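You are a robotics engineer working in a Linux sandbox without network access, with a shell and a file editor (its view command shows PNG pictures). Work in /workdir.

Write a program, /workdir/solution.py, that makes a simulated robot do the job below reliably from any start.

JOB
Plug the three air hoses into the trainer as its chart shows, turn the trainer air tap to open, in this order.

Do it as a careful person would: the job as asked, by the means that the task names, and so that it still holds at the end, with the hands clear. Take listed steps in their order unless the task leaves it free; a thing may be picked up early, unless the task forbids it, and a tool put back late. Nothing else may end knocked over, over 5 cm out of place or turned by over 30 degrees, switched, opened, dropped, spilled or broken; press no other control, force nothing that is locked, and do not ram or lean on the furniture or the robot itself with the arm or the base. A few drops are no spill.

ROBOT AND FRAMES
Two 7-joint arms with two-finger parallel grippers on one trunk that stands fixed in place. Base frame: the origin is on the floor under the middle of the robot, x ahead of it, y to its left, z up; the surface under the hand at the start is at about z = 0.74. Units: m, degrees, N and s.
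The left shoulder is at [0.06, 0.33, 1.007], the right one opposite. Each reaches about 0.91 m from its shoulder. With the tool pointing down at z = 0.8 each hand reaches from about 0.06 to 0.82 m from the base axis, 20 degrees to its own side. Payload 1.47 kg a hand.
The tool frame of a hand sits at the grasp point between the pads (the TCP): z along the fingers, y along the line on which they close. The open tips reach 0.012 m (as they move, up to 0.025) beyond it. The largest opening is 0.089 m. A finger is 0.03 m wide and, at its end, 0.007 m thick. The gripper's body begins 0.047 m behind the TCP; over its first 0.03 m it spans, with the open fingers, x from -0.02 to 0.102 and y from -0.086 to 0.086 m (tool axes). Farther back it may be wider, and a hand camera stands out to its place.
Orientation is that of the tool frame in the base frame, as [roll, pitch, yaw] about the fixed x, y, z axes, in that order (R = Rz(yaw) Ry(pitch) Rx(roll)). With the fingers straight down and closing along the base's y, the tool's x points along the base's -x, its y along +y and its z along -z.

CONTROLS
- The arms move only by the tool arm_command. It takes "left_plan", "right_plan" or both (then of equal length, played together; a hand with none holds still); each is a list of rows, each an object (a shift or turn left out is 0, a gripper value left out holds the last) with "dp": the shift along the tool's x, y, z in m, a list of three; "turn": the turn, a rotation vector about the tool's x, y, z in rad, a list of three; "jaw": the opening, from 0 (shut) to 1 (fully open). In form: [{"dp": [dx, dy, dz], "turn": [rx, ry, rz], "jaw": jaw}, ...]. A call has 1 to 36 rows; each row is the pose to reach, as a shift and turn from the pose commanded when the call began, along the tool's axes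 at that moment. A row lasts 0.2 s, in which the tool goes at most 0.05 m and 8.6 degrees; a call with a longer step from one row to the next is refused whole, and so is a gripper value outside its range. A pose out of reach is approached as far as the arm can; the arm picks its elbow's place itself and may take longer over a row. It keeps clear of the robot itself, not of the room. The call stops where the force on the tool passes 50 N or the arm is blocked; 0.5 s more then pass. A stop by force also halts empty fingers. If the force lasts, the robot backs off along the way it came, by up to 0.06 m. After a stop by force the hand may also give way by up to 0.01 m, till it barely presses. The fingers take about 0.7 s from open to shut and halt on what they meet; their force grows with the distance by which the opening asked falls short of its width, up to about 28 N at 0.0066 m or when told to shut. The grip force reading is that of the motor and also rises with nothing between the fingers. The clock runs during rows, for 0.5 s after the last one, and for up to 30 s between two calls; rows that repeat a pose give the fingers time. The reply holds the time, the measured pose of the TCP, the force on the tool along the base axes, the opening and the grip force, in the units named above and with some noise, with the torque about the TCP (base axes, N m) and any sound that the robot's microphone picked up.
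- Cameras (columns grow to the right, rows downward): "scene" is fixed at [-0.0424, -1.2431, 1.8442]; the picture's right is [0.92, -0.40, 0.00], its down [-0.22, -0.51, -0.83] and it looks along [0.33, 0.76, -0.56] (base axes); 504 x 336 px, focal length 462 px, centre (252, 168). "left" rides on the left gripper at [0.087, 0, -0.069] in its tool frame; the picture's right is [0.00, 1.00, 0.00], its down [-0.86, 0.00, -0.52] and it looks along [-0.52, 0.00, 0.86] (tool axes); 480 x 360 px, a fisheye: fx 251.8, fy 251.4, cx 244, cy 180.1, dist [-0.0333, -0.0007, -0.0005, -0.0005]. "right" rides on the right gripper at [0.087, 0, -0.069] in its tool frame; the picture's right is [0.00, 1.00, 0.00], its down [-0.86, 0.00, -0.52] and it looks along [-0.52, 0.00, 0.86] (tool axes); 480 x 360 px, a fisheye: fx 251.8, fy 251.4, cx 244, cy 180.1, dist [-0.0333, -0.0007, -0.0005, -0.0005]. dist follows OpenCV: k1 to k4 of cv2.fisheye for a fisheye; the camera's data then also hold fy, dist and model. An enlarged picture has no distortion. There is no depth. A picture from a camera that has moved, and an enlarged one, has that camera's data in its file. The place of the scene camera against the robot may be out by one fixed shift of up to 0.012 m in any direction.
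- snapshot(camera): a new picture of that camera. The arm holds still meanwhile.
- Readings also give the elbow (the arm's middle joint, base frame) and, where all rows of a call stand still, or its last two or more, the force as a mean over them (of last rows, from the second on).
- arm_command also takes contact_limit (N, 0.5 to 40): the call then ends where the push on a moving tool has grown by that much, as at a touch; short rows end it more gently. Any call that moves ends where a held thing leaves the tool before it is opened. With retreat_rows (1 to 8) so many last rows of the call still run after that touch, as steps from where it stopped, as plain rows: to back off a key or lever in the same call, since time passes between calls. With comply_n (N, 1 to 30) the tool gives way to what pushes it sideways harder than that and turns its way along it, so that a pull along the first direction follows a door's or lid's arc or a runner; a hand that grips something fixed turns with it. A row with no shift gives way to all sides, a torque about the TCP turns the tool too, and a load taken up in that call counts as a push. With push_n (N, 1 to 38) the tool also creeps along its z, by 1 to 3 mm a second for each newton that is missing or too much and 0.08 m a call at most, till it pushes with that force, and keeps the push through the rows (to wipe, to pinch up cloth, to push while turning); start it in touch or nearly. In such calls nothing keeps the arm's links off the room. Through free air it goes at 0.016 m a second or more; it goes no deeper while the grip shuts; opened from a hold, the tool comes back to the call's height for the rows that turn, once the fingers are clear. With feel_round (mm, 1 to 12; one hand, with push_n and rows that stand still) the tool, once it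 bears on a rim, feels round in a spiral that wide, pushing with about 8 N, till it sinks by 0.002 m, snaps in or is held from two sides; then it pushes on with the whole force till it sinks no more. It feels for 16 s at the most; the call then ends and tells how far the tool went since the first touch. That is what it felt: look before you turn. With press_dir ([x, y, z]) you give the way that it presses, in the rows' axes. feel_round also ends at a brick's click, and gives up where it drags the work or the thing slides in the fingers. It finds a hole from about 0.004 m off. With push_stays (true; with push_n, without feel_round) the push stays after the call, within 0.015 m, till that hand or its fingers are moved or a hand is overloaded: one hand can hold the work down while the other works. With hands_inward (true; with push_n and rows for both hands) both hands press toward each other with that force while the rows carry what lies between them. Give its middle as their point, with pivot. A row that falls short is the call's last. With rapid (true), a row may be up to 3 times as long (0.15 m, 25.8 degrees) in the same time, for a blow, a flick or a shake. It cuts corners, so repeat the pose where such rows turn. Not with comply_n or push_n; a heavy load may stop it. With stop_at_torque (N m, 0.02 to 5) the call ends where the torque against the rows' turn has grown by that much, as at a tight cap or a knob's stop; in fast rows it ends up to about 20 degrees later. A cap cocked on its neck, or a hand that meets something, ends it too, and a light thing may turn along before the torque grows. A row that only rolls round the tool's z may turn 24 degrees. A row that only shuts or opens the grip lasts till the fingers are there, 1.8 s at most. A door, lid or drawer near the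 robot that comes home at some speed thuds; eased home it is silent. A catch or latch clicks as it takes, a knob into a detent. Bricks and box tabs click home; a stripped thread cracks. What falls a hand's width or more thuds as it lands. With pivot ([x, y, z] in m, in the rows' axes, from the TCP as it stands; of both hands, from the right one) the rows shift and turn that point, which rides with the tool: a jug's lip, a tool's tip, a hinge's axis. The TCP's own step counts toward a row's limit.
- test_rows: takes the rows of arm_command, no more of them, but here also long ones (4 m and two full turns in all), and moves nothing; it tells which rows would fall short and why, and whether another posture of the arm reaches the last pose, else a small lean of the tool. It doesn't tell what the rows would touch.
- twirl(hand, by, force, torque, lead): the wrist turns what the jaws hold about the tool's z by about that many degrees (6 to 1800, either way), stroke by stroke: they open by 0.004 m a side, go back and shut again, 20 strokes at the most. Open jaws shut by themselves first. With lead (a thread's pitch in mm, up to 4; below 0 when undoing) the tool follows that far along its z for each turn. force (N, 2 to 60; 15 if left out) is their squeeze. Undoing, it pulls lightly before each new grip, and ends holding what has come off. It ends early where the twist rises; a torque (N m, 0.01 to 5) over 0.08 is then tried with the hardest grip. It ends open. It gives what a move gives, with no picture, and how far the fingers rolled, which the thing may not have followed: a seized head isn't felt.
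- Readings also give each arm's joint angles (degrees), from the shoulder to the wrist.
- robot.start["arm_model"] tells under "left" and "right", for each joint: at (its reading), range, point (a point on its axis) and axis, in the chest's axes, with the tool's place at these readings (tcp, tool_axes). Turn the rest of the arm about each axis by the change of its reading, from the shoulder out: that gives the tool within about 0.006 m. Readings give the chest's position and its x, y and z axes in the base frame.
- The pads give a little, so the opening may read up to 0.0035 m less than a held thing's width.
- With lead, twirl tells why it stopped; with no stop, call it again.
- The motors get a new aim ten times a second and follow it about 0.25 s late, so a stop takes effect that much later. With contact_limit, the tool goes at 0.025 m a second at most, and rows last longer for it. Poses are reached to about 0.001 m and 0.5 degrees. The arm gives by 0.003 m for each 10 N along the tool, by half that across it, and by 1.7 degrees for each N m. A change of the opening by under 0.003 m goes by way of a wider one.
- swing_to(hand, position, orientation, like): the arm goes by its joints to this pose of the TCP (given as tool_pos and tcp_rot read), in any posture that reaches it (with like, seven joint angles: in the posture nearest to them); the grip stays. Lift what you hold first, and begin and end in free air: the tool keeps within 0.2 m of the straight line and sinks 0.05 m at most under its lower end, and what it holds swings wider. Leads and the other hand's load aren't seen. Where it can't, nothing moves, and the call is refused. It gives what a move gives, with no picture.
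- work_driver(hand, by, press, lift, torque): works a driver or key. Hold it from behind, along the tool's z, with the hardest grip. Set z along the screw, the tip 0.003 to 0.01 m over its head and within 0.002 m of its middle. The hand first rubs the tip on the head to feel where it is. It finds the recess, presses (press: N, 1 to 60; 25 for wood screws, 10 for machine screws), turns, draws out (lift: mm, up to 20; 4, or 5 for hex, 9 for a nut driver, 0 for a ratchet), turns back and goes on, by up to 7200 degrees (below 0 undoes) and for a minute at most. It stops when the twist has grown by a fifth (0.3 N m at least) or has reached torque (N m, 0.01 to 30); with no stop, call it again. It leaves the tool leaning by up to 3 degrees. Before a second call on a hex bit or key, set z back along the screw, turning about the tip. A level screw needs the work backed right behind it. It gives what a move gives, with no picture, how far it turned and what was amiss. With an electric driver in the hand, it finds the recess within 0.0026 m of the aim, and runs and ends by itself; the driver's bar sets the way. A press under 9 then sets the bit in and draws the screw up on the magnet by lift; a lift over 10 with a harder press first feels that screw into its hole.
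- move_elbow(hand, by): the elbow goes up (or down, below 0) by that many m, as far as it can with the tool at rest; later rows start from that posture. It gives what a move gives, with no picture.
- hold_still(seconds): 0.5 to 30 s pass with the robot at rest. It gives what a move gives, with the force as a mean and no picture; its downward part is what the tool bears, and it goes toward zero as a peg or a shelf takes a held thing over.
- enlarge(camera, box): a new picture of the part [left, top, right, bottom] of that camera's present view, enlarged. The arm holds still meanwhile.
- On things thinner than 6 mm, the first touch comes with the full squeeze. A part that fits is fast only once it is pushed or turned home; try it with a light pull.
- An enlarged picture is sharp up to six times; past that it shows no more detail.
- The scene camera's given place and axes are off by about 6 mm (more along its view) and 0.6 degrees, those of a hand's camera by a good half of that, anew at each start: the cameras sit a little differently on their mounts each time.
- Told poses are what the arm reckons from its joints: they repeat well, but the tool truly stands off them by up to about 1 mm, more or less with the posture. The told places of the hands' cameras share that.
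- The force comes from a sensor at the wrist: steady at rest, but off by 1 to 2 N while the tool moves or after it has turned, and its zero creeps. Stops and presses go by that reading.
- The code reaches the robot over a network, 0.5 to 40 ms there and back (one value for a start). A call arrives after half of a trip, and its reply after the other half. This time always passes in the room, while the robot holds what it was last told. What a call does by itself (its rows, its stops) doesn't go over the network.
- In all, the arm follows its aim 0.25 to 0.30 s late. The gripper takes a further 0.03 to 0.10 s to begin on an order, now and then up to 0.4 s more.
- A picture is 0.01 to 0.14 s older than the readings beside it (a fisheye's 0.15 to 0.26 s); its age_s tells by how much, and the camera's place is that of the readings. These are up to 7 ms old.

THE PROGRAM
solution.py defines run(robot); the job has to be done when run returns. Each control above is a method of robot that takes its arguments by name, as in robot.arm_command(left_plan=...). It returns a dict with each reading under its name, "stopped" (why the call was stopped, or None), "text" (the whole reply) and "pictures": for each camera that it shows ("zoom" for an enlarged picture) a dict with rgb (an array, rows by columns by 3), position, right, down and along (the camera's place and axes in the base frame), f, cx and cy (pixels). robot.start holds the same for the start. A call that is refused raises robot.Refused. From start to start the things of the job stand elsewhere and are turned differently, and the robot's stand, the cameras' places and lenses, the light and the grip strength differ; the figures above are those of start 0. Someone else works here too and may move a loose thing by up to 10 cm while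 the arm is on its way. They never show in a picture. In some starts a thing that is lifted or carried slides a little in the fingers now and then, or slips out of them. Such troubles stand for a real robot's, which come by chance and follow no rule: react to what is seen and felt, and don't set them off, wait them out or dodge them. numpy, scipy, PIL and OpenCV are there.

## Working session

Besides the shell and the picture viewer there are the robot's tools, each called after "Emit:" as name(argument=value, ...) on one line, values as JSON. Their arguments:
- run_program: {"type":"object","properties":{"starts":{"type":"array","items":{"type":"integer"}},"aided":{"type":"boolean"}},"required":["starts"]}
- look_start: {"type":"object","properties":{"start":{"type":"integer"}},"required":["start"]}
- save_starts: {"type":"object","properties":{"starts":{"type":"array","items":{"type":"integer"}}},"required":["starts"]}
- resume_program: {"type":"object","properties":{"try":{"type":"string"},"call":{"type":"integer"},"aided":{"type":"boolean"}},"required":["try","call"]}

Start 0 reads:
time: 0.0
left_tool_pos: [0.3969, 0.2372, 1.1113]
left_tcp_rot: [-179.9, -0.1, -179.8]
left_wrist_force: [0.0, 0.0, 0.0]
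left_torque: [0.0, 0.0, 0.0]
left_width: 0.0888
left_grip_force: 0.0
left_joint angles: [59.2, -30.0, -31.7, 116.2, -15.1, 90.0, -148.7]
left_elbow: [0.0281, 0.4371, 1.2831]
right_tool_pos: [0.3822, -0.0842, 1.1325]
right_tcp_rot: [-180.0, 0.0, -180.0]
right_wrist_force: [0.0, 0.0, 0.0]
right_torque: [0.0, 0.0, 0.0]
right_width: 0.0888
right_grip_force: 0.0
right_joint angles: [43.9, -12.8, -5.6, 103.2, -1.3, 89.6, -141.5]
right_elbow: [0.0528, -0.3439, 1.3039]
chest position: [0.0001, 0.0, 1.0071]
chest axes: [[1.0, 0.0, 0.0], [0.0, 1.0, 0.0], [0.0, 0.0, 1.0]]
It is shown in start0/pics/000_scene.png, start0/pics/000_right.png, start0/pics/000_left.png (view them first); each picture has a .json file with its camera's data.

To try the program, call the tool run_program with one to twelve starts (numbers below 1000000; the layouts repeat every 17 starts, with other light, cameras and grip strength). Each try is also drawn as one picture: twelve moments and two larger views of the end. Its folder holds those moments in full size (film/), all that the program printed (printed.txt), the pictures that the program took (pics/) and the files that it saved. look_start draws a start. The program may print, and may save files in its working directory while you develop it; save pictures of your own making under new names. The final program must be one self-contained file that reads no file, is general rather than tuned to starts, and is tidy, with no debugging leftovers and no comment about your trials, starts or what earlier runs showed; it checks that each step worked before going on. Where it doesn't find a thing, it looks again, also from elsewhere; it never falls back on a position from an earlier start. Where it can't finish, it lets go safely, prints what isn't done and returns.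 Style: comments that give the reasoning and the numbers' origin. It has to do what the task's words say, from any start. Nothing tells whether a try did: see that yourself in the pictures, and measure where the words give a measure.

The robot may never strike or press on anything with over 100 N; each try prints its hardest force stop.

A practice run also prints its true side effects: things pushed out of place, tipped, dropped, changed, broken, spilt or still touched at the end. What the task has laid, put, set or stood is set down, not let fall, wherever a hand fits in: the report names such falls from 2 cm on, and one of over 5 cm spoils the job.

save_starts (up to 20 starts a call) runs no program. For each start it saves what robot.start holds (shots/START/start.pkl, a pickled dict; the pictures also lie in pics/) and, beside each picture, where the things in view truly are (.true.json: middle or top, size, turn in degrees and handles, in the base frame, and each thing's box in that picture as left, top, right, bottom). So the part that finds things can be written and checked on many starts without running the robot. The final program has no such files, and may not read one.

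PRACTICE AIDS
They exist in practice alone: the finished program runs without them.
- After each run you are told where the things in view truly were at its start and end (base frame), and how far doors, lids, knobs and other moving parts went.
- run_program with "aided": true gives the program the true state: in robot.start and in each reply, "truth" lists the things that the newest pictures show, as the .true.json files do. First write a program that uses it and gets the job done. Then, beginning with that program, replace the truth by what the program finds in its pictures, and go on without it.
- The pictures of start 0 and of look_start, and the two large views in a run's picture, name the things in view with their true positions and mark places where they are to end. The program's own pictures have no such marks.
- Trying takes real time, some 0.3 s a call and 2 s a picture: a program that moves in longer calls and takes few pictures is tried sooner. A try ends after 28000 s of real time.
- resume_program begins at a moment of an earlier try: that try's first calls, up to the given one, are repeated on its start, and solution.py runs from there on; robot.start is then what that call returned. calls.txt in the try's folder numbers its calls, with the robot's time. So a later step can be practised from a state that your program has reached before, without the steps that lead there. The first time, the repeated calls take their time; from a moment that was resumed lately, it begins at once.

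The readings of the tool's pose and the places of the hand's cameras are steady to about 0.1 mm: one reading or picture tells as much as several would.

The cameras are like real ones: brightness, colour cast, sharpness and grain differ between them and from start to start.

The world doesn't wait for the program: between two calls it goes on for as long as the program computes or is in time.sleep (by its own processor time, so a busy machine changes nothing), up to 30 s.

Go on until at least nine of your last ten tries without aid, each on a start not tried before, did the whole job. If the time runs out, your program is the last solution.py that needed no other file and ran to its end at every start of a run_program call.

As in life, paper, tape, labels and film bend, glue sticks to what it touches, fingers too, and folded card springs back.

```bash
cd /workdir; ls -laR . | head -50; cat start0/pics/*.json; nproc; free -g; python3 -V
```

```text
.:
total 16
drwxr-xr-x  4 agent agent 4096 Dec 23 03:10 .
drwxr-xr-x 22 root  root  4096 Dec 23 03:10 ..
drwxr-xr-x  2 agent agent 4096 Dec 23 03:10 pics
drwxr-xr-x  3 agent agent 4096 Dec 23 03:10 start0

./pics:
total 8
drwxr-xr-x 2 agent agent 4096 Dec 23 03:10 .
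drwxr-xr-x 4 agent agent 4096 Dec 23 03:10 ..

./start0:
total 12
drwxr-xr-x 3 agent agent 4096 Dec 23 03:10 .
drwxr-xr-x 4 agent agent 4096 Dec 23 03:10 ..
drwxr-xr-x 2 agent agent 4096 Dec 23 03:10 pics

./start0/pics:
total 780
drwxr-xr-x 2 agent agent   4096 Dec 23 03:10 .
drwxr-xr-x 3 agent agent   4096 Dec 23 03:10 ..
-rw-r--r-- 1 agent agent    274 Jan  1  1970 000_left.json
-rw-r--r-- 1 agent agent 259745 Jan  1  1970 000_left.png
-rw-r--r-- 1 agent agent    275 Jan  1  1970 000_right.json
-rw-r--r-- 1 agent agent 238519 Jan  1  1970 000_right.png
-rw-r--r-- 1 agent agent    200 Jan  1  1970 000_scene.json
-rw-r--r-- 1 agent agent 270900 Jan  1  1970 000_scene.png
{"position": [0.3107, 0.2384, 1.1803], "right": [-0.003, 1.0, -0.0016], "down": [0.8564, 0.0034, 0.5163], "along": [0.5163, 0.0002, -0.8564], "f": 251.8, "cx": 244.0, "cy": 180.1, "fy": 251.4, "dist": [-0.0333, -0.0007, -0.0005, -0.0005], "model": "fisheye", "age_s": 0.236}{"position": [0.2954, -0.0846, 1.2012], "right": [-0.0001, 1.0, -0.0001], "down": [0.8557, 0.0001, 0.5175], "along": [0.5175, 0.0001, -0.8557], "f": 251.8, "cx": 244.0, "cy": 180.1, "fy": 251.4, "dist": [-0.0333, -0.0007, -0.0005, -0.0005], "model": "fisheye", "age_s": 0.23}{"position": [-0.0424, -1.2431, 1.8442], "right": [0.9161, -0.4009, 0.0], "down": [-0.2236, -0.5109, -0.8301], "along": [0.3328, 0.7605, -0.5576], "f": 461.6, "cx": 252.0, "cy": 168.0, "age_s": 0.031}2
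               total        used        free      shared  buff/cache   available
Mem:               3           0           3           0           0           3
Swap:              0           0           0
Python 3.13.15
```

View /workdir/start0/pics/000_scene.png

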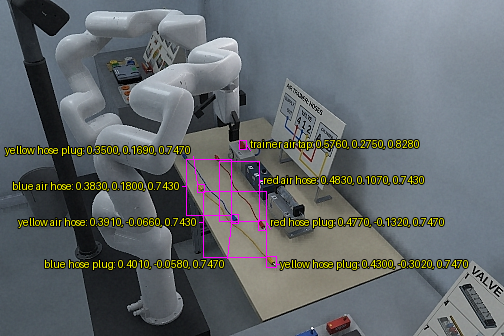

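View /workdir/start0/pics/000_right.png

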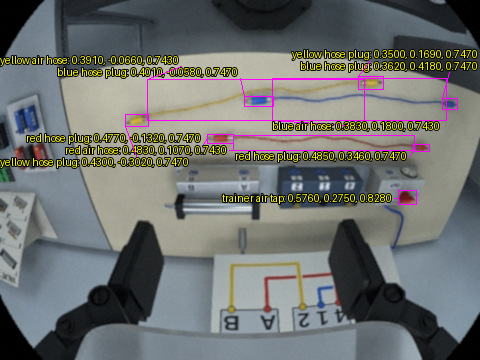

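View /workdir/start0/pics/000_left.png

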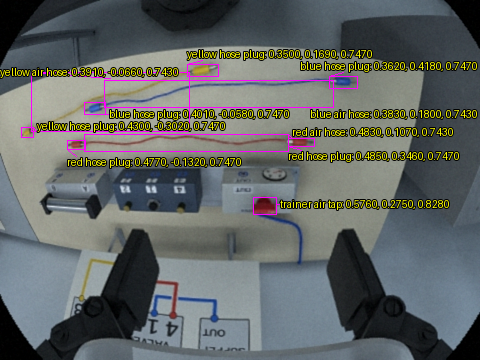

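Emit:
save_starts(starts=[0,1,2,3,4,5,6,7,8,9,10,11,12,13,14,15,16])

```text
shots/0: start.pkl, pics/000_scene.true.json, pics/000_right.true.json, pics/000_left.true.json
shots/1: start.pkl, pics/000_scene.true.json, pics/000_right.true.json, pics/000_left.true.json
shots/2: start.pkl, pics/000_scene.true.json, pics/000_right.true.json, pics/000_left.true.json
shots/3: start.pkl, pics/000_scene.true.json, pics/000_right.true.json, pics/000_left.true.json
shots/4: start.pkl, pics/000_scene.true.json, pics/000_right.true.json, pics/000_left.true.json
shots/5: start.pkl, pics/000_scene.true.json, pics/000_right.true.json, pics/000_left.true.json
shots/6: start.pkl, pics/000_scene.true.json, pics/000_right.true.json, pics/000_left.true.json
shots/7: start.pkl, pics/000_scene.true.json, pics/000_right.true.json, pics/000_left.true.json
shots/8: start.pkl, pics/000_scene.true.json, pics/000_right.true.json, pics/000_left.true.json
shots/9: start.pkl, pics/000_scene.true.json, pics/000_right.true.json, pics/000_left.true.json
shots/10: start.pkl, pics/000_scene.true.json, pics/000_right.true.json, pics/000_left.true.json
shots/11: start.pkl, pics/000_scene.true.json, pics/000_right.true.json, pics/000_left.true.json
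shots/12: start.pkl, pics/000_scene.true.json, pics/000_right.true.json, pics/000_left.true.json
shots/13: start.pkl, pics/000_scene.true.json, pics/000_right.true.json, pics/000_left.true.json
shots/14: start.pkl, pics/000_scene.true.json, pics/000_right.true.json, pics/000_left.true.json
shots/15: start.pkl, pics/000_scene.true.json, pics/000_right.true.json, pics/000_left.true.json
shots/16: start.pkl, pics/000_scene.true.json, pics/000_right.true.json, pics/000_left.true.json
```

```bash
cd /workdir; ls shots/0/pics; for f in shots/0/pics/*.true.json; do echo $f; cat $f; echo; done; python3 -c "
import pickle
s=pickle.load(open('shots/0/start.pkl','rb'))
for k,v in s.items():
    if k!='pictures': print(k,':',v)
for k,v in s['pictures'].items(): print(k,{a:(b if a!='rgb' else b.shape) for a,b in v.items()})
"; pip list 2>/dev/null
```

```text
000_left.json
000_left.png
000_left.true.json
000_right.json
000_right.png
000_right.true.json
000_scene.json
000_scene.png
000_scene.true.json
shots/0/pics/000_left.true.json
{"time_s": 0.0, "things": [{"name": "blue air hose", "centre": [0.383, 0.18, 0.743], "corners": [[0.364, 0.394, 0.747], [0.399, -0.034, 0.747], [0.399, -0.034, 0.747], [0.364, 0.394, 0.747]], "top_z": 0.747, "box": [104, 80, 333, 107]}, {"name": "blue hose plug", "centre": [0.362, 0.418, 0.747], "size": [0.016, 0.016, 0.052], "yaw": 5.0, "tilt": 90, "foot_top_z": [0.737, 0.758], "box": [329, 76, 357, 88]}, {"name": "blue hose plug", "centre": [0.401, -0.058, 0.747], "size": [0.016, 0.016, 0.052], "yaw": 5.0, "tilt": 90, "foot_top_z": [0.737, 0.758], "box": [84, 102, 105, 114]}, {"name": "red air hose", "centre": [0.483, 0.107, 0.743], "corners": [[0.485, 0.322, 0.747], [0.478, -0.108, 0.747], [0.478, -0.108, 0.747], [0.485, 0.322, 0.747]], "top_z": 0.747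, "box": [84, 134, 288, 151]}, {"name": "red hose plug", "centre": [0.485, 0.346, 0.747], "size": [0.016, 0.016, 0.052], "yaw": -1.0, "tilt": 90, "foot_top_z": [0.737, 0.758], "box": [288, 138, 314, 146]}, {"name": "red hose plug", "centre": [0.477, -0.132, 0.747], "size": [0.016, 0.016, 0.052], "yaw": -1.0, "tilt": 90, "foot_top_z": [0.737, 0.758], "box": [67, 140, 85, 149]}, {"name": "yellow air hose", "centre": [0.391, -0.066, 0.743], "corners": [[0.354, 0.145, 0.747], [0.426, -0.278, 0.747], [0.426, -0.278, 0.747], [0.354, 0.145, 0.747]], "top_z": 0.747, "box": [31, 72, 189, 131]}, {"name": "yellow hose plug", "centre": [0.35, 0.169, 0.747], "size": [0.016, 0.016, 0.052], "yaw": 10.0, "tilt": 90, "foot_top_z": [0.737, 0.758], "box": [187, 64, 218, 76]}, {"name": "yellow hose plug", "centre": [0.43, -0.302, 0.747], "size": [0.016, 0.016, 0.052], "yaw": 10.0, "tilt": 90, "foot_top_z": [0.737, 0.758], "box": [21, 127, 33, 137]}, {"name": "trainer air tap", "centre": [0.576, 0.275, 0.828], "handles": [[0.576, 0.275, 0.834]], "moves": "turns", "axis": [0.0, 0.0, -1.0], "pivot": [0.576, 0.275, 0.816], "now": -0.0, "shut_open": [0.0, 90.0], "box": [253, 197, 276, 214]}]}
shots/0/pics/000_right.true.json
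{"time_s": 0.0, "things": [{"name": "blue air hose", "centre": [0.383, 0.18, 0.743], "corners": [[0.364, 0.394, 0.747], [0.399, -0.034, 0.747], [0.399, -0.034, 0.747], [0.364, 0.394, 0.747]], "top_z": 0.747, "box": [272, 78, 446, 120]}, {"name": "blue hose plug", "centre": [0.362, 0.418, 0.747], "size": [0.016, 0.016, 0.052], "yaw": 5.0, "tilt": 90, "foot_top_z": [0.737, 0.758], "box": [442, 98, 457, 109]}, {"name": "blue hose plug", "centre": [0.401, -0.058, 0.747], "size": [0.016, 0.016, 0.052], "yaw": 5.0, "tilt": 90, "foot_top_z": [0.737, 0.758], "box": [244, 96, 273, 106]}, {"name": "red air hose", "centre": [0.483, 0.107, 0.743], "corners": [[0.485, 0.322, 0.747], [0.478, -0.108, 0.747], [0.478, -0.108, 0.747], [0.485, 0.322, 0.747]], "top_z": 0.747, "box": [233, 135, 414, 150]}, {"name": "red hose plug", "centre": [0.485, 0.346, 0.747], "size": [0.016, 0.016, 0.052], "yaw": -1.0, "tilt": 90, "foot_top_z": [0.737, 0.758], "box": [413, 144, 429, 151]}, {"name": "red hose plug", "centre": [0.477, -0.132, 0.747], "size": [0.016, 0.016, 0.052], "yaw": -1.0, "tilt": 90, "foot_top_z": [0.737, 0.758], "box": [207, 134, 233, 143]}, {"name": "yellow air hose", "centre": [0.391, -0.066, 0.743], "corners": [[0.354, 0.145, 0.747], [0.426, -0.278, 0.747], [0.426, -0.278, 0.747], [0.354, 0.145, 0.747]], "top_z": 0.747, "box": [147, 79, 364, 120]}, {"name": "yellow hose plug", "centre": [0.35, 0.169, 0.747], "size": [0.016, 0.016, 0.052], "yaw": 10.0, "tilt": 90, "foot_top_z": [0.737, 0.758], "box": [358, 76, 383, 89]}, {"name": "yellow hose plug", "centre": [0.43, -0.302, 0.747], "size": [0.016, 0.016, 0.052], "yaw": 10.0, "tilt": 90, "foot_top_z": [0.737, 0.758], "box": [125, 114, 148, 126]}, {"name": "trainer air tap", "centre": [0.576, 0.275, 0.828], "handles": [[0.576, 0.275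, 0.834]], "moves": "turns", "axis": [0.0, 0.0, -1.0], "pivot": [0.576, 0.275, 0.816], "now": -0.0, "shut_open": [0.0, 90.0], "box": [398, 190, 416, 204]}]}
shots/0/pics/000_scene.true.json
{"time_s": 0.0, "things": [{"name": "blue air hose", "centre": [0.383, 0.18, 0.743], "corners": [[0.364, 0.394, 0.747], [0.399, -0.034, 0.747], [0.399, -0.034, 0.747], [0.364, 0.394, 0.747]], "top_z": 0.747, "box": [186, 159, 231, 215]}, {"name": "blue hose plug", "centre": [0.362, 0.418, 0.747], "size": [0.016, 0.016, 0.052], "yaw": 5.0, "tilt": 90, "foot_top_z": [0.737, 0.758]}, {"name": "blue hose plug", "centre": [0.401, -0.058, 0.747], "size": [0.016, 0.016, 0.052], "yaw": 5.0, "tilt": 90, "foot_top_z": [0.737, 0.758], "box": [231, 214, 238, 223]}, {"name": "red air hose", "centre": [0.483, 0.107, 0.743], "corners": [[0.485, 0.322, 0.747], [0.478, -0.108, 0.747], [0.478, -0.108, 0.747], [0.485, 0.322, 0.747]], "top_z": 0.747, "box": [219, 161, 259, 221]}, {"name": "red hose plug", "centre": [0.485, 0.346, 0.747], "size": [0.016, 0.016, 0.052], "yaw": -1.0, "tilt": 90, "foot_top_z": [0.737, 0.758]}, {"name": "red hose plug", "centre": [0.477, -0.132, 0.747], "size": [0.016, 0.016, 0.052], "yaw": -1.0, "tilt": 90, "foot_top_z": [0.737, 0.758], "box": [258, 220, 266, 230]}, {"name": "yellow air hose", "centre": [0.391, -0.066, 0.743], "corners": [[0.354, 0.145, 0.747], [0.426, -0.278, 0.747], [0.426, -0.278, 0.747], [0.354, 0.145, 0.747]], "top_z": 0.747, "box": [203, 191, 266, 257]}, {"name": "yellow hose plug", "centre": [0.35, 0.169, 0.747], "size": [0.016, 0.016, 0.052], "yaw": 10.0, "tilt": 90, "foot_top_z": [0.737, 0.758], "box": [197, 184, 204, 192]}, {"name": "yellow hose plug", "centre": [0.43, -0.302, 0.747], "size": [0.016, 0.016, 0.052], "yaw": 10.0, "tilt": 90, "foot_top_z":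 [0.737, 0.758], "box": [266, 256, 276, 267]}, {"name": "trainer air tap", "centre": [0.576, 0.275, 0.828], "handles": [[0.576, 0.275, 0.834]], "moves": "turns", "axis": [0.0, 0.0, -1.0], "pivot": [0.576, 0.275, 0.816], "now": -0.0, "shut_open": [0.0, 90.0], "box": [239, 140, 246, 149]}]}
stopped : None
text : time: 0.0
left_tool_pos: [0.3969, 0.2372, 1.1113]
left_tcp_rot: [-179.9, -0.1, -179.8]
left_wrist_force: [0.0, 0.0, 0.0]
left_torque: [0.0, 0.0, 0.0]
left_width: 0.0888
left_grip_force: 0.0
left_joint angles: [59.2, -30.0, -31.7, 116.2, -15.1, 90.0, -148.7]
left_elbow: [0.0281, 0.4371, 1.2831]
right_tool_pos: [0.3822, -0.0842, 1.1325]
right_tcp_rot: [-180.0, 0.0, -180.0]
right_wrist_force: [0.0, 0.0, 0.0]
right_torque: [0.0, 0.0, 0.0]
right_width: 0.0888
right_grip_force: 0.0
right_joint angles: [43.9, -12.8, -5.6, 103.2, -1.3, 89.6, -141.5]
right_elbow: [0.0528, -0.3439, 1.3039]
chest position: [0.0001, 0.0, 1.0071]
chest axes: [[1.0, 0.0, 0.0], [0.0, 1.0, 0.0], [0.0, 0.0, 1.0]]
time : 0.0
left_tool_pos : [0.3969, 0.2372, 1.1113]
left_tcp_rot : [-179.9, -0.1, -179.8]
left_wrist_force : [0.0, 0.0, 0.0]
left_torque : [0.0, 0.0, 0.0]
left_width : 0.0888
left_grip_force : 0.0
left_joint angles : [59.2, -30.0, -31.7, 116.2, -15.1, 90.0, -148.7]
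left_elbow : [0.0281, 0.4371, 1.2831]
right_tool_pos : [0.3822, -0.0842, 1.1325]
right_tcp_rot : [-180.0, 0.0, -180.0]
right_wrist_force : [0.0, 0.0, 0.0]
right_torque : [0.0, 0.0, 0.0]
right_width : 0.0888
right_grip_force : 0.0
right_joint angles : [43.9, -12.8, -5.6, 103.2, -1.3, 89.6, -141.5]
right_elbow : [0.0528, -0.3439, 1.3039]
chest position : [0.0001, 0.0, 1.0071]
chest axes : [[1.0, 0.0, 0.0], [0.0, 1.0, 0.0], [0.0, 0.0, 1.0]]
arm_model : {'left': {'at': [59.23, -30.01, -31.65, 116.18, -15.07, 90.02, -148.71], 'range': [[-175.0, 175.0], [-116.0, 118.0], [-175.0, 175.0], [-3.0, 181.0], [-175.0, 175.0], [-95.0, 178.0], [-175.0, 175.0]], 'point': [[0.06, 0.33, 0.0], [0.06, 0.33, 0.0], [-0.015, 0.4559, 0.2537], [0.0285, 0.4368, 0.2761], [0.3322, 0.2771, 0.3509], [0.3322, 0.2771, 0.3509], [0.3971, 0.2376, 0.2539]], 'axis': [[0.0, 0.0, -1.0], [0.8592, 0.5117, 0.0], [0.2559, -0.4298, -0.8659], [0.4989, 0.8259, -0.2625], [-0.856, 0.517, -0.0001], [0.517, 0.856, -0.0026], [0.0015, 0.0021, 1.0]], 'slides': [False, False, False, False, False, False, False], 'tcp': [0.3968, 0.2373, 0.1041], 'tool_axes': [[-1.0, -0.0028, 0.0015], [-0.0028, 1.0, -0.0021], [-0.0015, -0.0021, -1.0]]}, 'right': {'at': [43.94, -12.84, -5.6, 103.17, -1.26, 89.62, -141.5], 'range': [[-175.0, 175.0], [-116.0, 118.0], [-175.0, 175.0], [-3.0, 181.0], [-175.0, 175.0], [-95.0, 178.0], [-175.0, 175.0]], 'point': [[0.06, -0.33, 0.0], [0.06, -0.33, 0.0], [0.0131, -0.3752, 0.2857], [0.0534, -0.3435, 0.2973], [0.3229, -0.1314, 0.3724], [0.3229, -0.1314, 0.3724], [0.3824, -0.0841, 0.2754]], 'axis': [[0.0, 0.0, 1.0], [-0.6939, 0.72, 0.0], [-0.16, -0.1542, 0.975], [-0.622, 0.7827, 0.0217], [0.7828, 0.6223, -0.0068], [-0.6223, 0.7828, -0.0003], [0.0, -0.0004, -1.0]], 'slides': [False, False, False, False, False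, False, False], 'tcp': [0.3824, -0.0842, 0.1256], 'tool_axes': [[-1.0, 0.0002, 0.0], [0.0002, 1.0, -0.0004], [0.0, -0.0004, -1.0]]}}
scene {'position': array([-0.0424, -1.2431,  1.8442]), 'right': array([ 0.9161, -0.4009,  0.    ]), 'down': array([-0.2236, -0.5109, -0.8301]), 'along': array([ 0.3328,  0.7605, -0.5576]), 'f': 461.6, 'cx': 252.0, 'cy': 168.0, 'age_s': 0.031, 'rgb': (336, 504, 3)}
right {'position': array([ 0.2954, -0.0846,  1.2012]), 'right': array([-1.e-04,  1.e+00, -1.e-04]), 'down': array([8.557e-01, 1.000e-04, 5.175e-01]), 'along': array([ 5.175e-01,  1.000e-04, -8.557e-01]), 'f': 251.8, 'cx': 244.0, 'cy': 180.1, 'fy': 251.4, 'dist': array([-0.0333, -0.0007, -0.0005, -0.0005]), 'model': 'fisheye', 'age_s': 0.23, 'rgb': (360, 480, 3)}
left {'position': array([0.3107, 0.2384, 1.1803]), 'right': array([-0.003 ,  1.    , -0.0016]), 'down': array([0.8564, 0.0034, 0.5163]), 'along': array([ 5.163e-01,  2.000e-04, -8.564e-01]), 'f': 251.8, 'cx': 244.0, 'cy': 180.1, 'fy': 251.4, 'dist': array([-0.0333, -0.0007, -0.0005, -0.0005]), 'model': 'fisheye', 'age_s': 0.236, 'rgb': (360, 480, 3)}
```

```bash
cd /workdir; mkdir -p v; python3 -c "
import pickle,numpy as np
from PIL import Image
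for cam in ['scene','left','right']:
  for j in range(2):
    ims=[pickle.load(open(f'shots/{i}/start.pkl','rb'))['pictures'][cam]['rgb'] for i in range(j*9,min(17,j*9+9))]
    while len(ims)<9: ims.append(ims[0]*0)
    Image.fromarray(np.vstack([np.hstack(ims[r*3:r*3+3]) for r in range(3)])).save(f'v/{cam}{j}.png')
"
```

```text
(no output)
```

View /workdir/v/scene0.png

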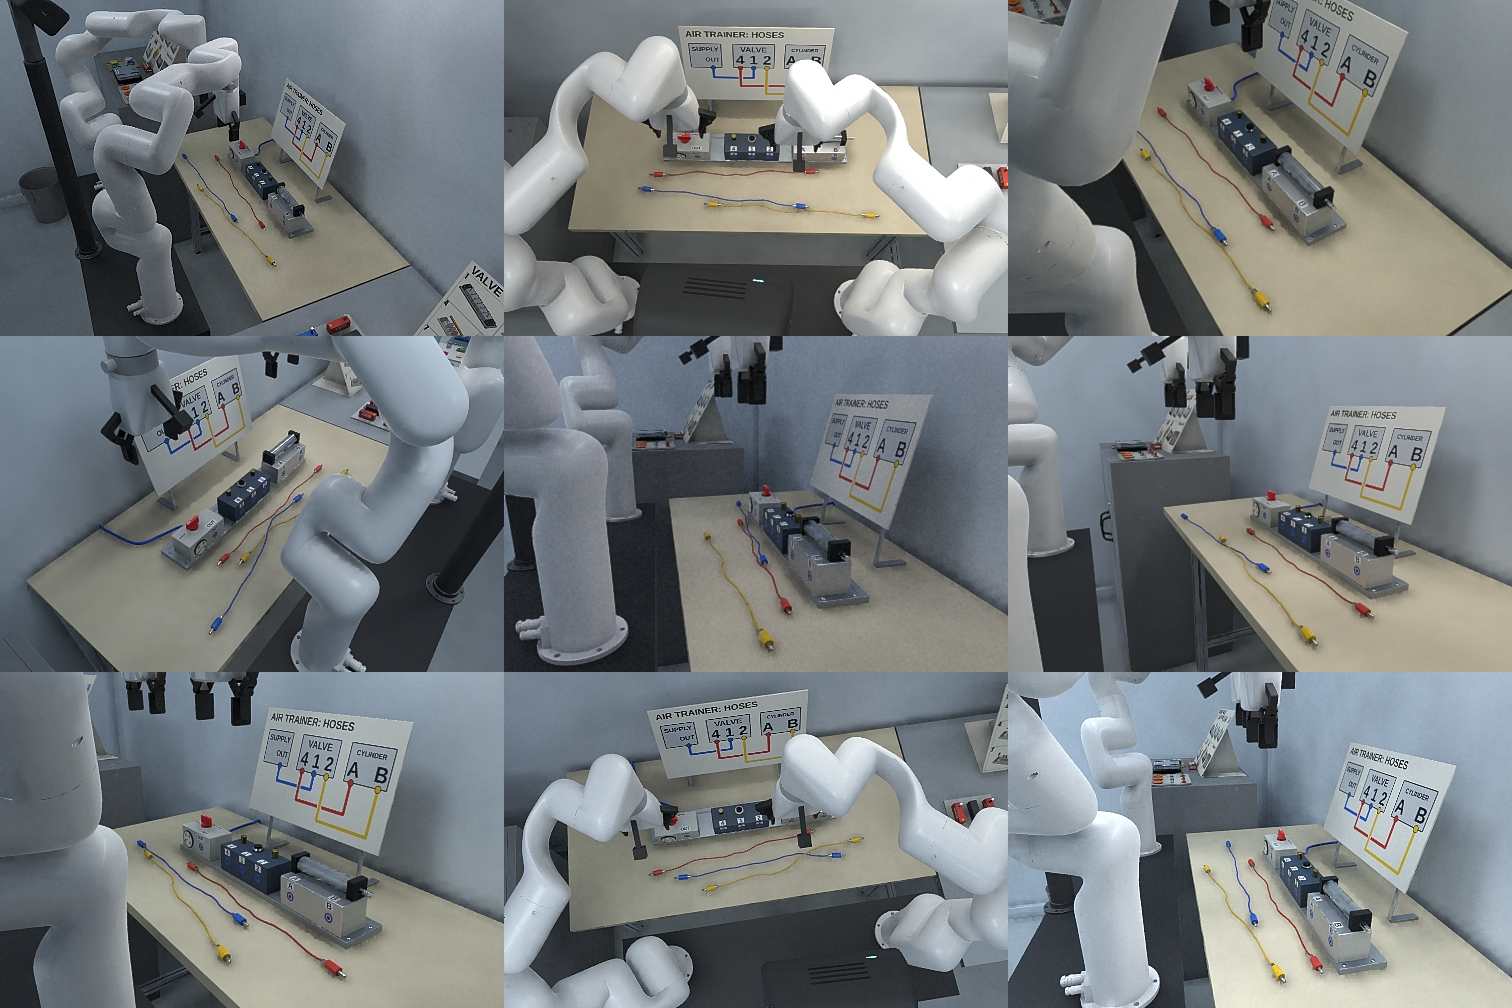

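View /workdir/v/right0.png

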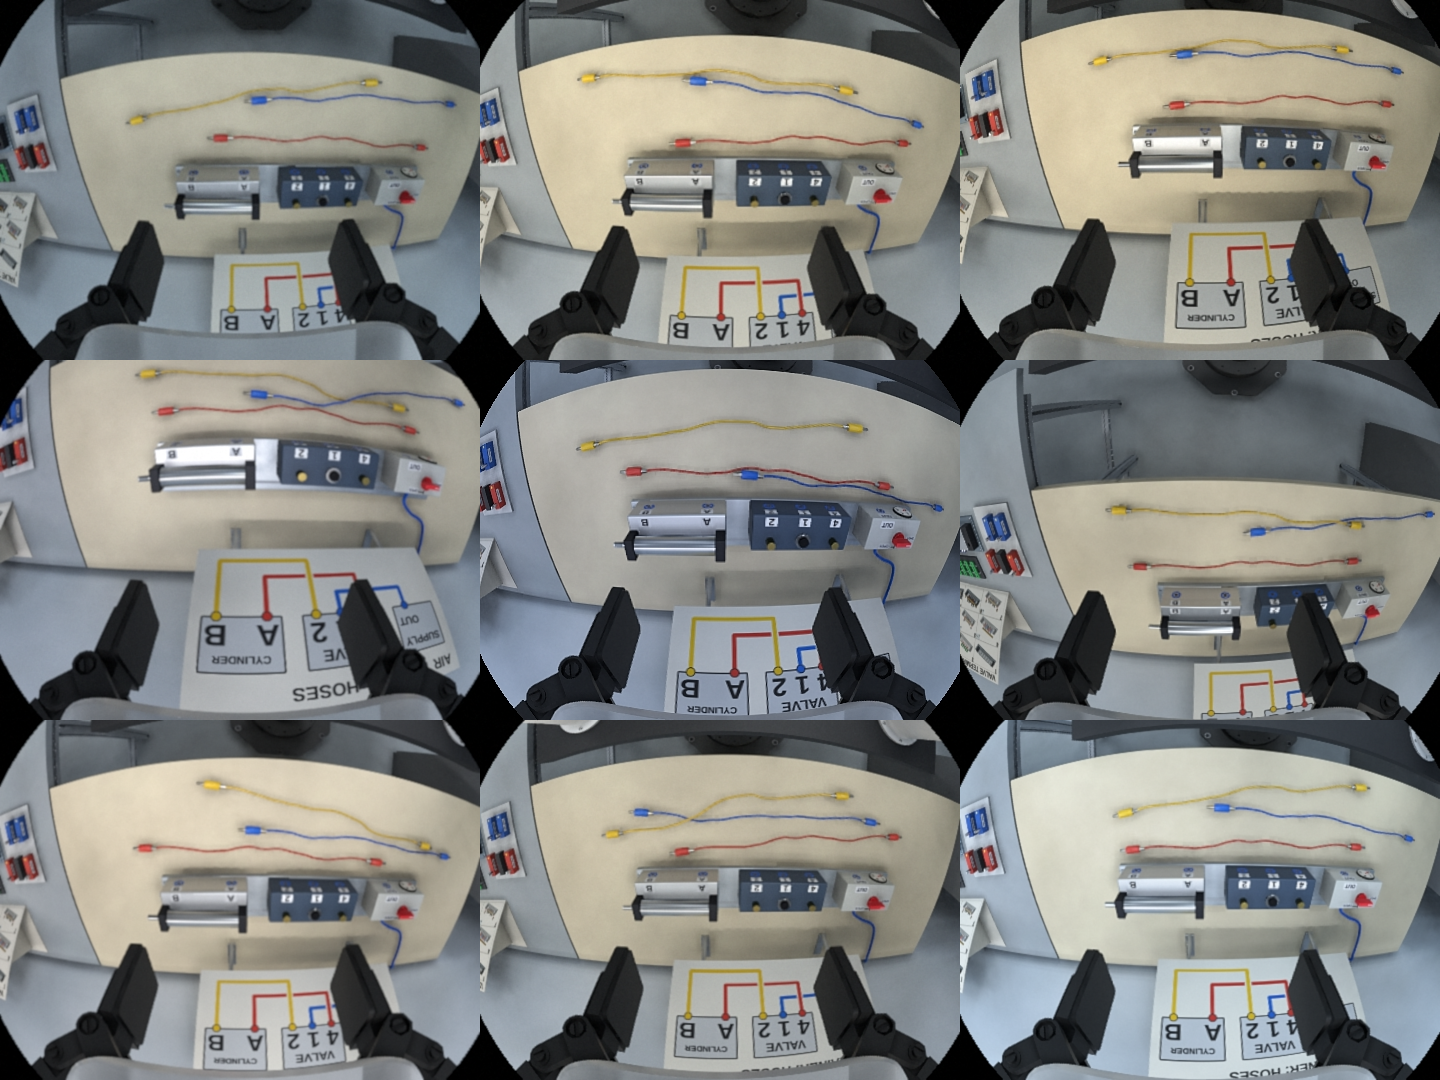

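View /workdir/v/scene1.png

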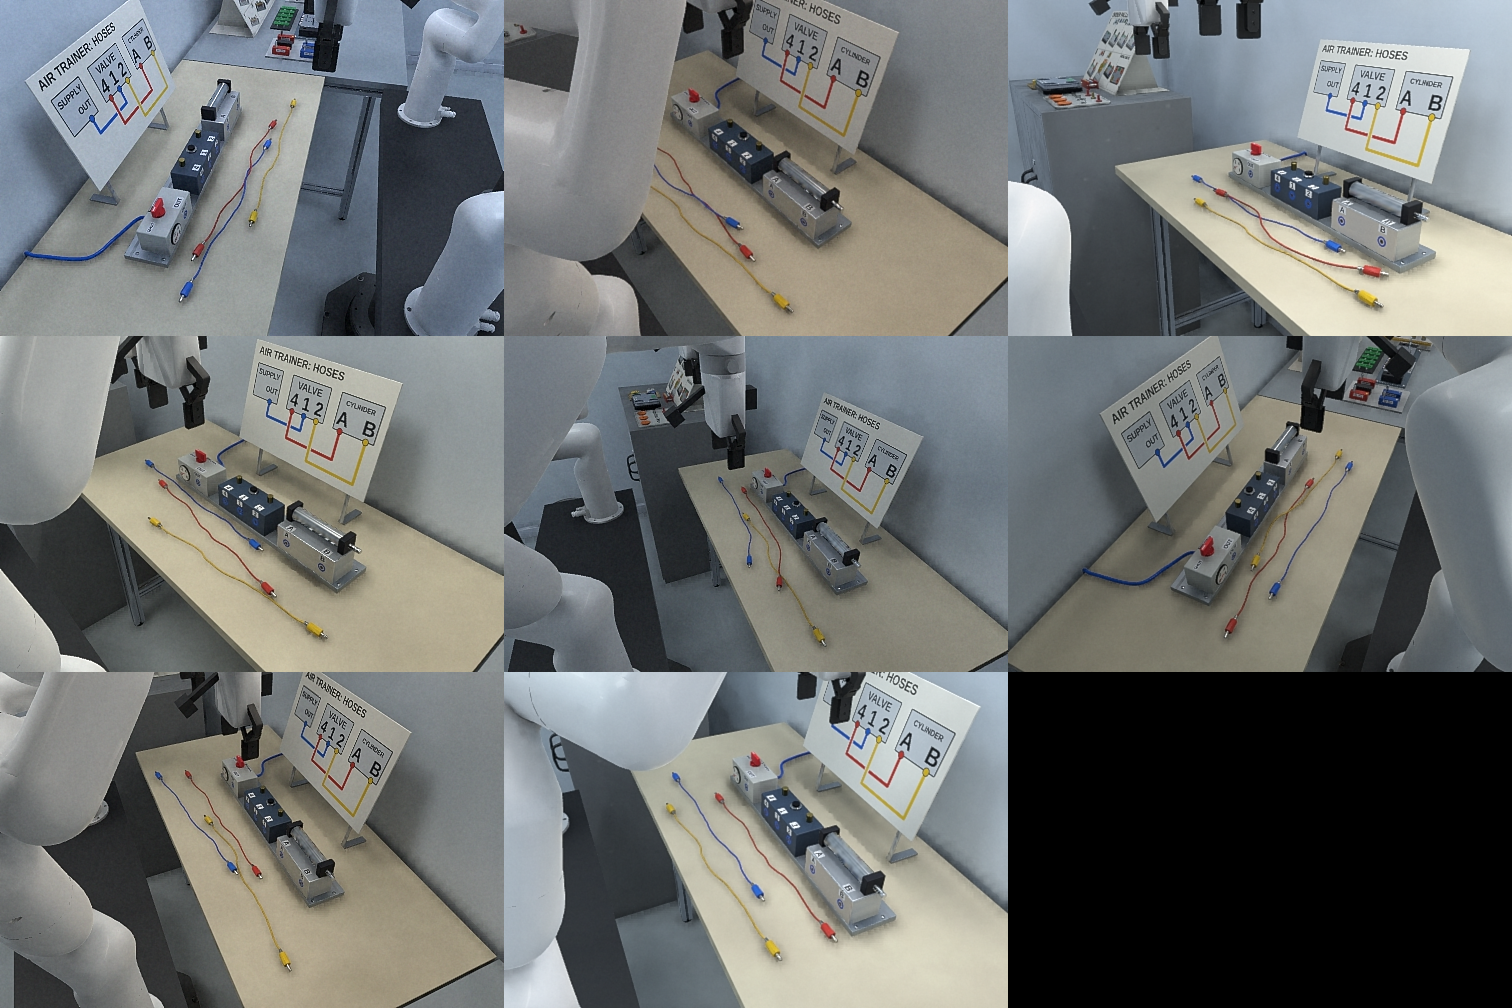

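View /workdir/v/right1.png

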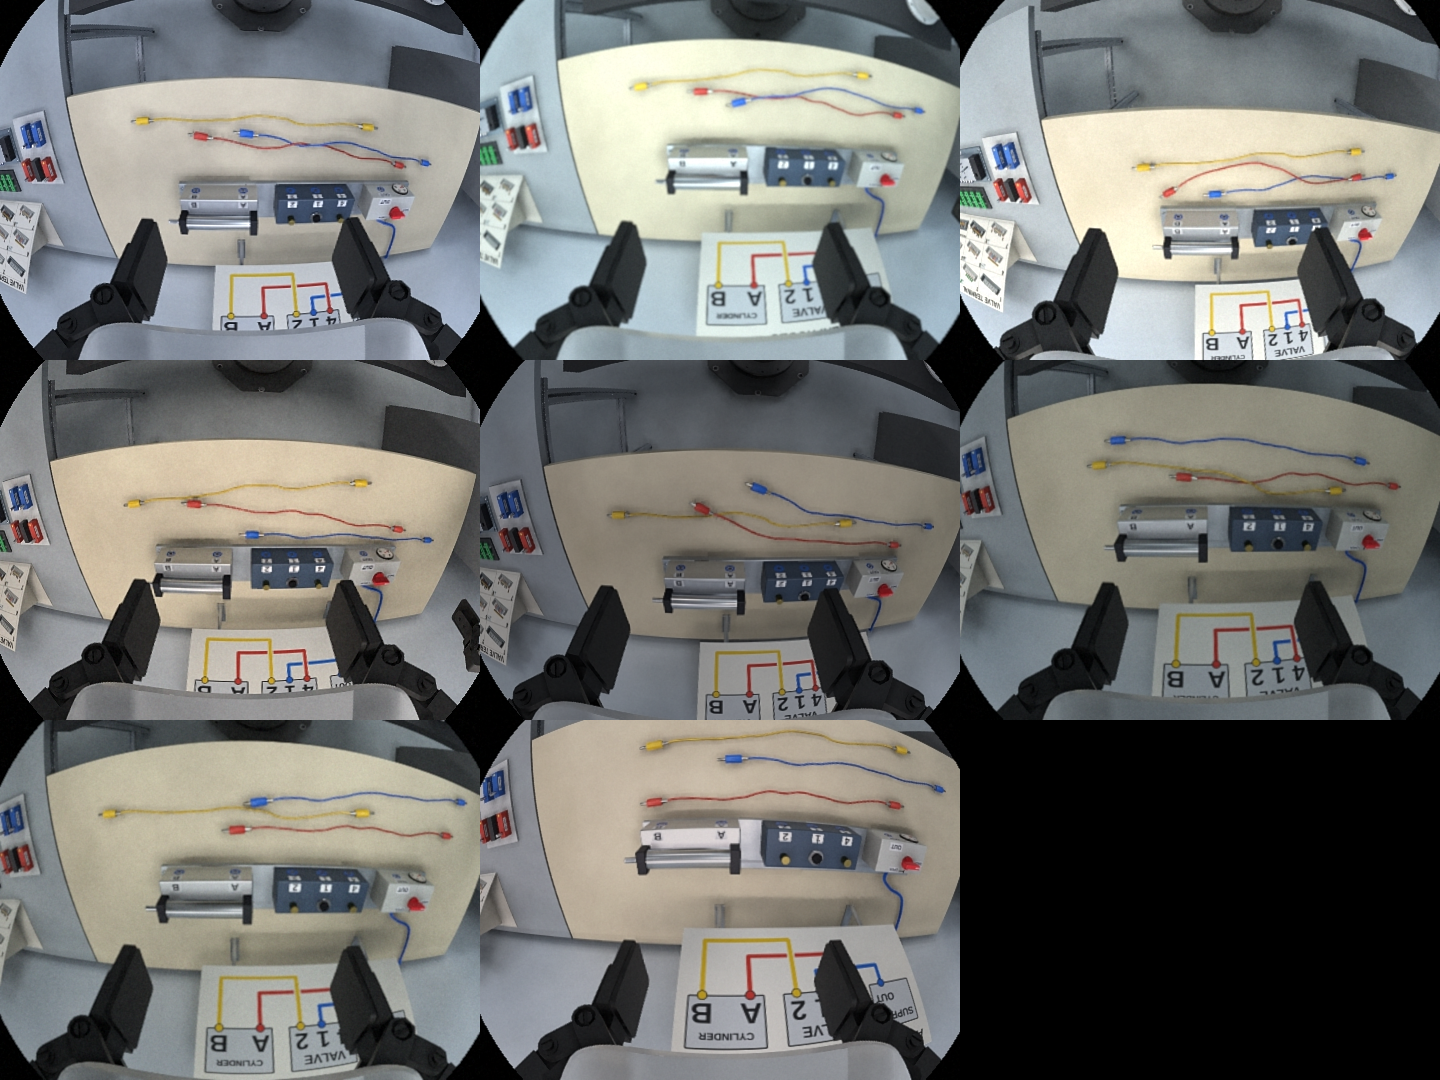

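```bash
cd /workdir; python3 -c "
import pickle,json,numpy as np
for i in range(17):
    s=pickle.load(open(f'shots/{i}/start.pkl','rb'))
    th={}
    for c in ['left','right','scene']:
        for t in json.load(open(f'shots/{i}/pics/000_{c}.true.json'))['things']:
            th[(t['name'],tuple(t['centre']))]=t
    print(i,s['left_tool_pos'],s['right_tool_pos'],s['chest position'],s['arm_model']['left']['point'][0])
    print('   ',[ (k[0][0],k[1],t.get('yaw')) for k,t in th.items() if 'air hose' not in k[0]])
import cv2,scipy; print(cv2.__version__,scipy.__version__,np.__version__)
"
```

```text
0 [0.3969, 0.2372, 1.1113] [0.3822, -0.0842, 1.1325] [0.0001, 0.0, 1.0071] [0.06, 0.33, 0.0]
    [('b', (0.362, 0.418, 0.747), 5.0), ('b', (0.401, -0.058, 0.747), 5.0), ('r', (0.485, 0.346, 0.747), -1.0), ('r', (0.477, -0.132, 0.747), -1.0), ('y', (0.35, 0.169, 0.747), 10.0), ('y', (0.43, -0.302, 0.747), 10.0), ('t', (0.576, 0.275, 0.828), None)]
1 [0.3706, 0.1256, 1.1612] [0.3672, -0.1363, 1.1046] [-0.0001, -0.0001, 1.007] [0.06, 0.33, 0.0]
    [('b', (0.389, 0.293, 0.747), -6.0), ('b', (0.34, -0.183, 0.747), -6.0), ('r', (0.438, 0.263, 0.747), 2.0), ('r', (0.456, -0.215, 0.747), 2.0), ('y', (0.342, 0.087, 0.747), -3.0), ('y', (0.315, -0.39, 0.747), -3.0), ('t', (0.526, 0.175, 0.828), None)]
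2 [0.3375, 0.1972, 1.1214] [0.366, -0.1388, 1.1473] [0.0, 0.0001, 1.007] [0.06, 0.33, 0.0]
    [('b', (0.272, 0.303, 0.747), 3.0), ('b', (0.299, -0.174, 0.747), 3.0), ('r', (0.358, 0.286, 0.747), 5.0), ('r', (0.398, -0.19, 0.747), 5.0), ('y', (0.259, 0.14, 0.747), 5.0), ('y', (0.297, -0.337, 0.747), 5.0), ('t', (0.476, 0.225, 0.828), None)]
3 [0.4621, 0.3547, 1.1233] [0.4568, -0.07, 1.1278] [0.0, 0.0, 1.0069] [0.06, 0.33, 0.0]
    [('b', (0.278, 0.417, 0.747), 6.0), ('b', (0.355, -0.049, 0.747), -5.0), ('r', (0.384, 0.265, 0.747), -1.0), ('r', (0.378, -0.212, 0.747), -1.0), ('y', (0.343, 0.23, 0.747), 2.0), ('y', (0.3, -0.243, 0.747), -5.0), ('t', (0.476, 0.275, 0.828), None)]
4 [0.3569, 0.1622, 1.1007] [0.3592, -0.1562, 1.0911] [-0.0, 0.0, 1.0072] [0.06, 0.33, 0.0]
    [('b', (0.43, 0.359, 0.747), -4.0), ('b', (0.394, -0.118, 0.747), -4.0), ('r', (0.396, 0.159, 0.747), -2.0), ('r', (0.381, -0.319, 0.747), -2.0), ('y', (0.292, 0.071, 0.747), 4.0), ('y', (0.324, -0.406, 0.747), 4.0), ('t', (0.476, 0.175, 0.828), None)]
5 [0.3919, 0.2464, 1.1041] [0.3698, -0.129, 1.0894] [0.0001, 0.0001, 1.0071] [0.06, 0.33, 0.0]
    [('b', (0.445, 0.444, 0.747), 7.0), ('b', (0.507, -0.03, 0.747), 7.0), ('r', (0.58, 0.215, 0.747), 1.0), ('r', (0.591, -0.263, 0.747), 1.0), ('y', (0.487, 0.19, 0.748), -4.0), ('y', (0.462, -0.288, 0.747), -3.0), ('t', (0.676, 0.275, 0.828), None)]
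6 [0.3692, 0.1305, 1.1186] [0.3562, -0.1627, 1.1258] [-0.0, -0.0001, 1.0069] [0.06, 0.33, 0.0]
    [('b', (0.415, 0.33, 0.747), -1.0), ('b', (0.394, -0.148, 0.747), -3.0), ('r', (0.448, 0.119, 0.747), -3.0), ('r', (0.424, -0.358, 0.747), -3.0), ('y', (0.397, 0.249, 0.747), -6.0), ('y', (0.309, -0.22, 0.747), -12.0), ('t', (0.526, 0.175, 0.828), None)]
7 [0.3572, 0.2942, 1.1051] [0.3176, -0.0431, 1.1488] [0.0001, -0.0001, 1.007] [0.06, 0.33, 0.0]
    [('b', (0.319, 0.269, 0.747), -1.0), ('b', (0.316, -0.207, 0.747), -9.0), ('r', (0.345, 0.345, 0.747), 7.0), ('r', (0.402, -0.13, 0.747), 7.0), ('y', (0.273, 0.19, 0.747), 7.0), ('y', (0.356, -0.275, 0.747), 2.0), ('t', (0.476, 0.275, 0.828), None)]
8 [0.3697, 0.1284, 1.151] [0.3309, -0.2097, 1.1412] [-0.0003, 0.0001, 1.0069] [0.06, 0.33, 0.0]
    [('b', (0.343, 0.302, 0.747), -2.0), ('b', (0.325, -0.176, 0.747), -2.0), ('r', (0.385, 0.129, 0.747), 2.0), ('r', (0.405, -0.349, 0.747), 2.0), ('y', (0.251, 0.116, 0.747), 9.0), ('y', (0.329, -0.356, 0.747), 9.0), ('t', (0.476, 0.125, 0.828), None)]
9 [0.3313, 0.2088, 1.1842] [0.3835, -0.0815, 1.1446] [0.0, -0.0, 1.007] [0.06, 0.33, 0.0]
    [('b', (0.53, 0.391, 0.747), -8.0), ('b', (0.472, -0.08, 0.747), -9.0), ('r', (0.538, 0.299, 0.747), -10.0), ('r', (0.477, -0.172, 0.747), -13.0), ('y', (0.448, 0.184, 0.747), -1.0), ('y', (0.437, -0.294, 0.747), -1.0), ('t', (0.626, 0.275, 0.828), None)]
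10 [0.4126, 0.2099, 1.087] [0.3625, -0.1482, 1.1783] [-0.0001, -0.0001, 1.007] [0.06, 0.33, 0.0]
    [('b', (0.361, 0.348, 0.747), 1.0), ('b', (0.392, -0.125, 0.748), 15.0), ('r', (0.385, 0.273, 0.747), 1.0), ('r', (0.368, -0.203, 0.747), -1.0), ('y', (0.306, 0.148, 0.747), 5.0), ('y', (0.351, -0.328, 0.747), 5.0), ('t', (0.526, 0.225, 0.828), None)]
11 [0.4012, 0.2311, 1.0874] [0.3697, -0.1276, 1.1403] [0.0, -0.0001, 1.0071] [0.06, 0.33, 0.0]
    [('b', (0.551, 0.365, 0.747), 7.0), ('b', (0.6, -0.106, 0.747), 6.0), ('r', (0.555, 0.245, 0.747), 15.0), ('r', (0.595, -0.206, 0.747), 32.0), ('y', (0.487, 0.219, 0.747), 5.0), ('y', (0.532, -0.257, 0.747), 5.0), ('t', (0.676, 0.275, 0.828), None)]
12 [0.4688, 0.2229, 1.0865] [0.3831, -0.0814, 1.1343] [0.0, 0.0001, 1.0069] [0.06, 0.33, 0.0]
    [('b', (0.57, 0.413, 0.747), -1.0), ('b', (0.559, -0.065, 0.747), -1.0), ('r', (0.539, 0.293, 0.747), -6.0), ('r', (0.488, -0.182, 0.747), -6.0), ('y', (0.434, 0.161, 0.747), 6.0), ('y', (0.483, -0.315, 0.747), 6.0), ('t', (0.626, 0.225, 0.828), None)]
13 [0.3978, 0.2371, 1.18] [0.3615, -0.15, 1.1178] [-0.0001, -0.0, 1.0071] [0.06, 0.33, 0.0]
    [('b', (0.493, 0.382, 0.747), -1.0), ('b', (0.428, -0.086, 0.747), -21.0), ('r', (0.55, 0.273, 0.747), -3.0), ('r', (0.47, -0.191, 0.747), -29.0), ('y', (0.496, 0.11, 0.747), 6.0), ('y', (0.483, -0.364, 0.747), -1.0), ('t', (0.626, 0.225, 0.828), None)]
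14 [0.3294, 0.2121, 1.1756] [0.3873, -0.0583, 1.1162] [0.0001, 0.0, 1.0069] [0.06, 0.33, 0.0]
    [('b', (0.378, 0.259, 0.747), -3.0), ('b', (0.355, -0.219, 0.747), -3.0), ('r', (0.422, 0.375, 0.747), 1.0), ('r', (0.432, -0.1, 0.747), -6.0), ('y', (0.448, 0.209, 0.747), 7.0), ('y', (0.4, -0.262, 0.747), -1.0), ('t', (0.526, 0.275, 0.828), None)]
15 [0.3936, 0.2431, 1.1068] [0.3852, -0.0723, 1.1138] [0.0, -0.0001, 1.0069] [0.06, 0.33, 0.0]
    [('b', (0.299, 0.426, 0.747), 8.0), ('b', (0.369, -0.047, 0.747), 8.0), ('r', (0.389, 0.393, 0.747), 3.0), ('r', (0.42, -0.084, 0.747), 4.0), ('y', (0.374, 0.15, 0.747), 8.0), ('y', (0.373, -0.326, 0.747), -3.0), ('t', (0.526, 0.275, 0.828), None)]
16 [0.3734, 0.2731, 1.1357] [0.5287, -0.0748, 1.1143] [-0.0, -0.0001, 1.0071] [0.06, 0.33, 0.0]
    [('b', (0.406, 0.41, 0.747), 3.0), ('b', (0.428, -0.067, 0.747), 3.0), ('r', (0.476, 0.27, 0.747), 3.0), ('r', (0.502, -0.207, 0.747), 3.0), ('y', (0.352, 0.274, 0.747), 5.0), ('y', (0.396, -0.202, 0.747), 5.0), ('t', (0.576, 0.275, 0.828), None)]
4.12.0 1.16.1 2.3.5
```

```bash
cd /workdir; cat > lib0.py <<'EOF'
import numpy as np, cv2, pickle
from scipy.spatial.transform import Rotation as Rot
DOWN=np.diag([-1.,1,-1])
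def tool_rot(yaw=0,tilt=0):
    # tilt>0: fingers point forward
    return Rot.from_euler('z',yaw,degrees=True).as_matrix()@Rot.from_euler('y',-tilt,degrees=True).as_matrix()@DOWN
class Arm:
    def __init__(s,robot,side):
        s.robot=robot;s.side=side;s.read(robot.start);s.p=s.mp.copy();s.R=s.mR.copy()
    def read(s,r):
        s.last=r
        s.mp=np.array(r[s.side+'_tool_pos']);s.mR=Rot.from_euler('xyz',r[s.side+'_tcp_rot'],degrees=True).as_matrix()
        s.F=np.array(r[s.side+'_wrist_force']);s.w=r[s.side+'_width']
    def rows(s,p,R,jaw=None,step=0.04,ang=8,hold=0):
        dp=s.R.T@(np.array(p)-s.p);rv=Rot.from_matrix(s.R.T@R).as_rotvec()
        n=max(1,int(np.ceil(max(np.linalg.norm(dp)/step,np.degrees(np.linalg.norm(rv))/ang))))
        rows=[dict(dp=(dp*k/n).tolist(),turn=(rv*k/n).tolist()) for k in list(range(1,n+1))+[n]*hold]
        if jaw is not None:
            for r in rows:r['jaw']=jaw
        return rows
    def go(s,p=None,R=None,jaw=None,step=0.04,ang=8,hold=0,**kw):
        p=s.p if p is None else np.array(p,float);R=s.R if R is None else R
        r=s.robot.arm_command(**{s.side+'_plan':s.rows(p,R,jaw,step,ang,hold)},**kw)
        s.read(r)
        if r['stopped'] or 'push_n' in kw or 'comply_n' in kw: s.p=s.mp.copy();s.R=s.mR.copy()
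        else: s.p=p.copy();s.R=R.copy()
        print(s.side,'t',r['time'],'goal',p.round(4),'at',s.mp,r[s.side+'_tcp_rot'],'F',s.F,'T',r[s.side+'_torque'],'w',s.w,r[s.side+'_grip_force'],r['stopped'],r[s.side+'_joint angles'])
        return r
EOF
cat lib0.py > solution.py; cat >> solution.py <<'EOF'
def run(robot):
    L=Arm(robot,'left');Rr=Arm(robot,'right')
    log=[]
    def z(cam,box):
        r=robot.enlarge(camera=cam,box=box);log.append(r);print(r['text']);print({k:(v if k!='rgb' else v.shape) for k,v in r['pictures']['zoom'].items()})
    r=L.go([0.47,0.25,0.90],tool_rot(0,0));print(r['text'],list(r['pictures']),list(r));log.append(r)
    z('left',[160,100,360,250])
    r=L.go([0.56,0.275,0.93],tool_rot(0,-15));log.append(r)
    z('left',[160,100,360,250])
    r=L.go([0.47,0.25,0.83],tool_rot(0,20));log.append(r)
    z('left',[160,100,360,250])
    z('left',[204,150,284,210])
    r=L.go([0.47,0.10,0.83],tool_rot(0,20));log.append(r)
    z('left',[140,100,340,250])
    r=L.go([0.47,-0.08,0.83],tool_rot(0,20));log.append(r)
    z('left',[140,100,340,250])
    r=L.go([0.485,0.346,0.85],tool_rot(0,0));log.append(r)
    r=L.go([0.485,0.346,0.80],tool_rot(89,0),jaw=0.5);log.append(r)
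    z('left',[160,120,320,240])
    pickle.dump(log,open('log.pkl','wb'))
EOF
sed -i 's/    log=\[\]/    log=[]\n    Rr.go([0.35,-0.35,1.1],tool_rot(0,0))/' solution.py
```

```text
(no output)
```

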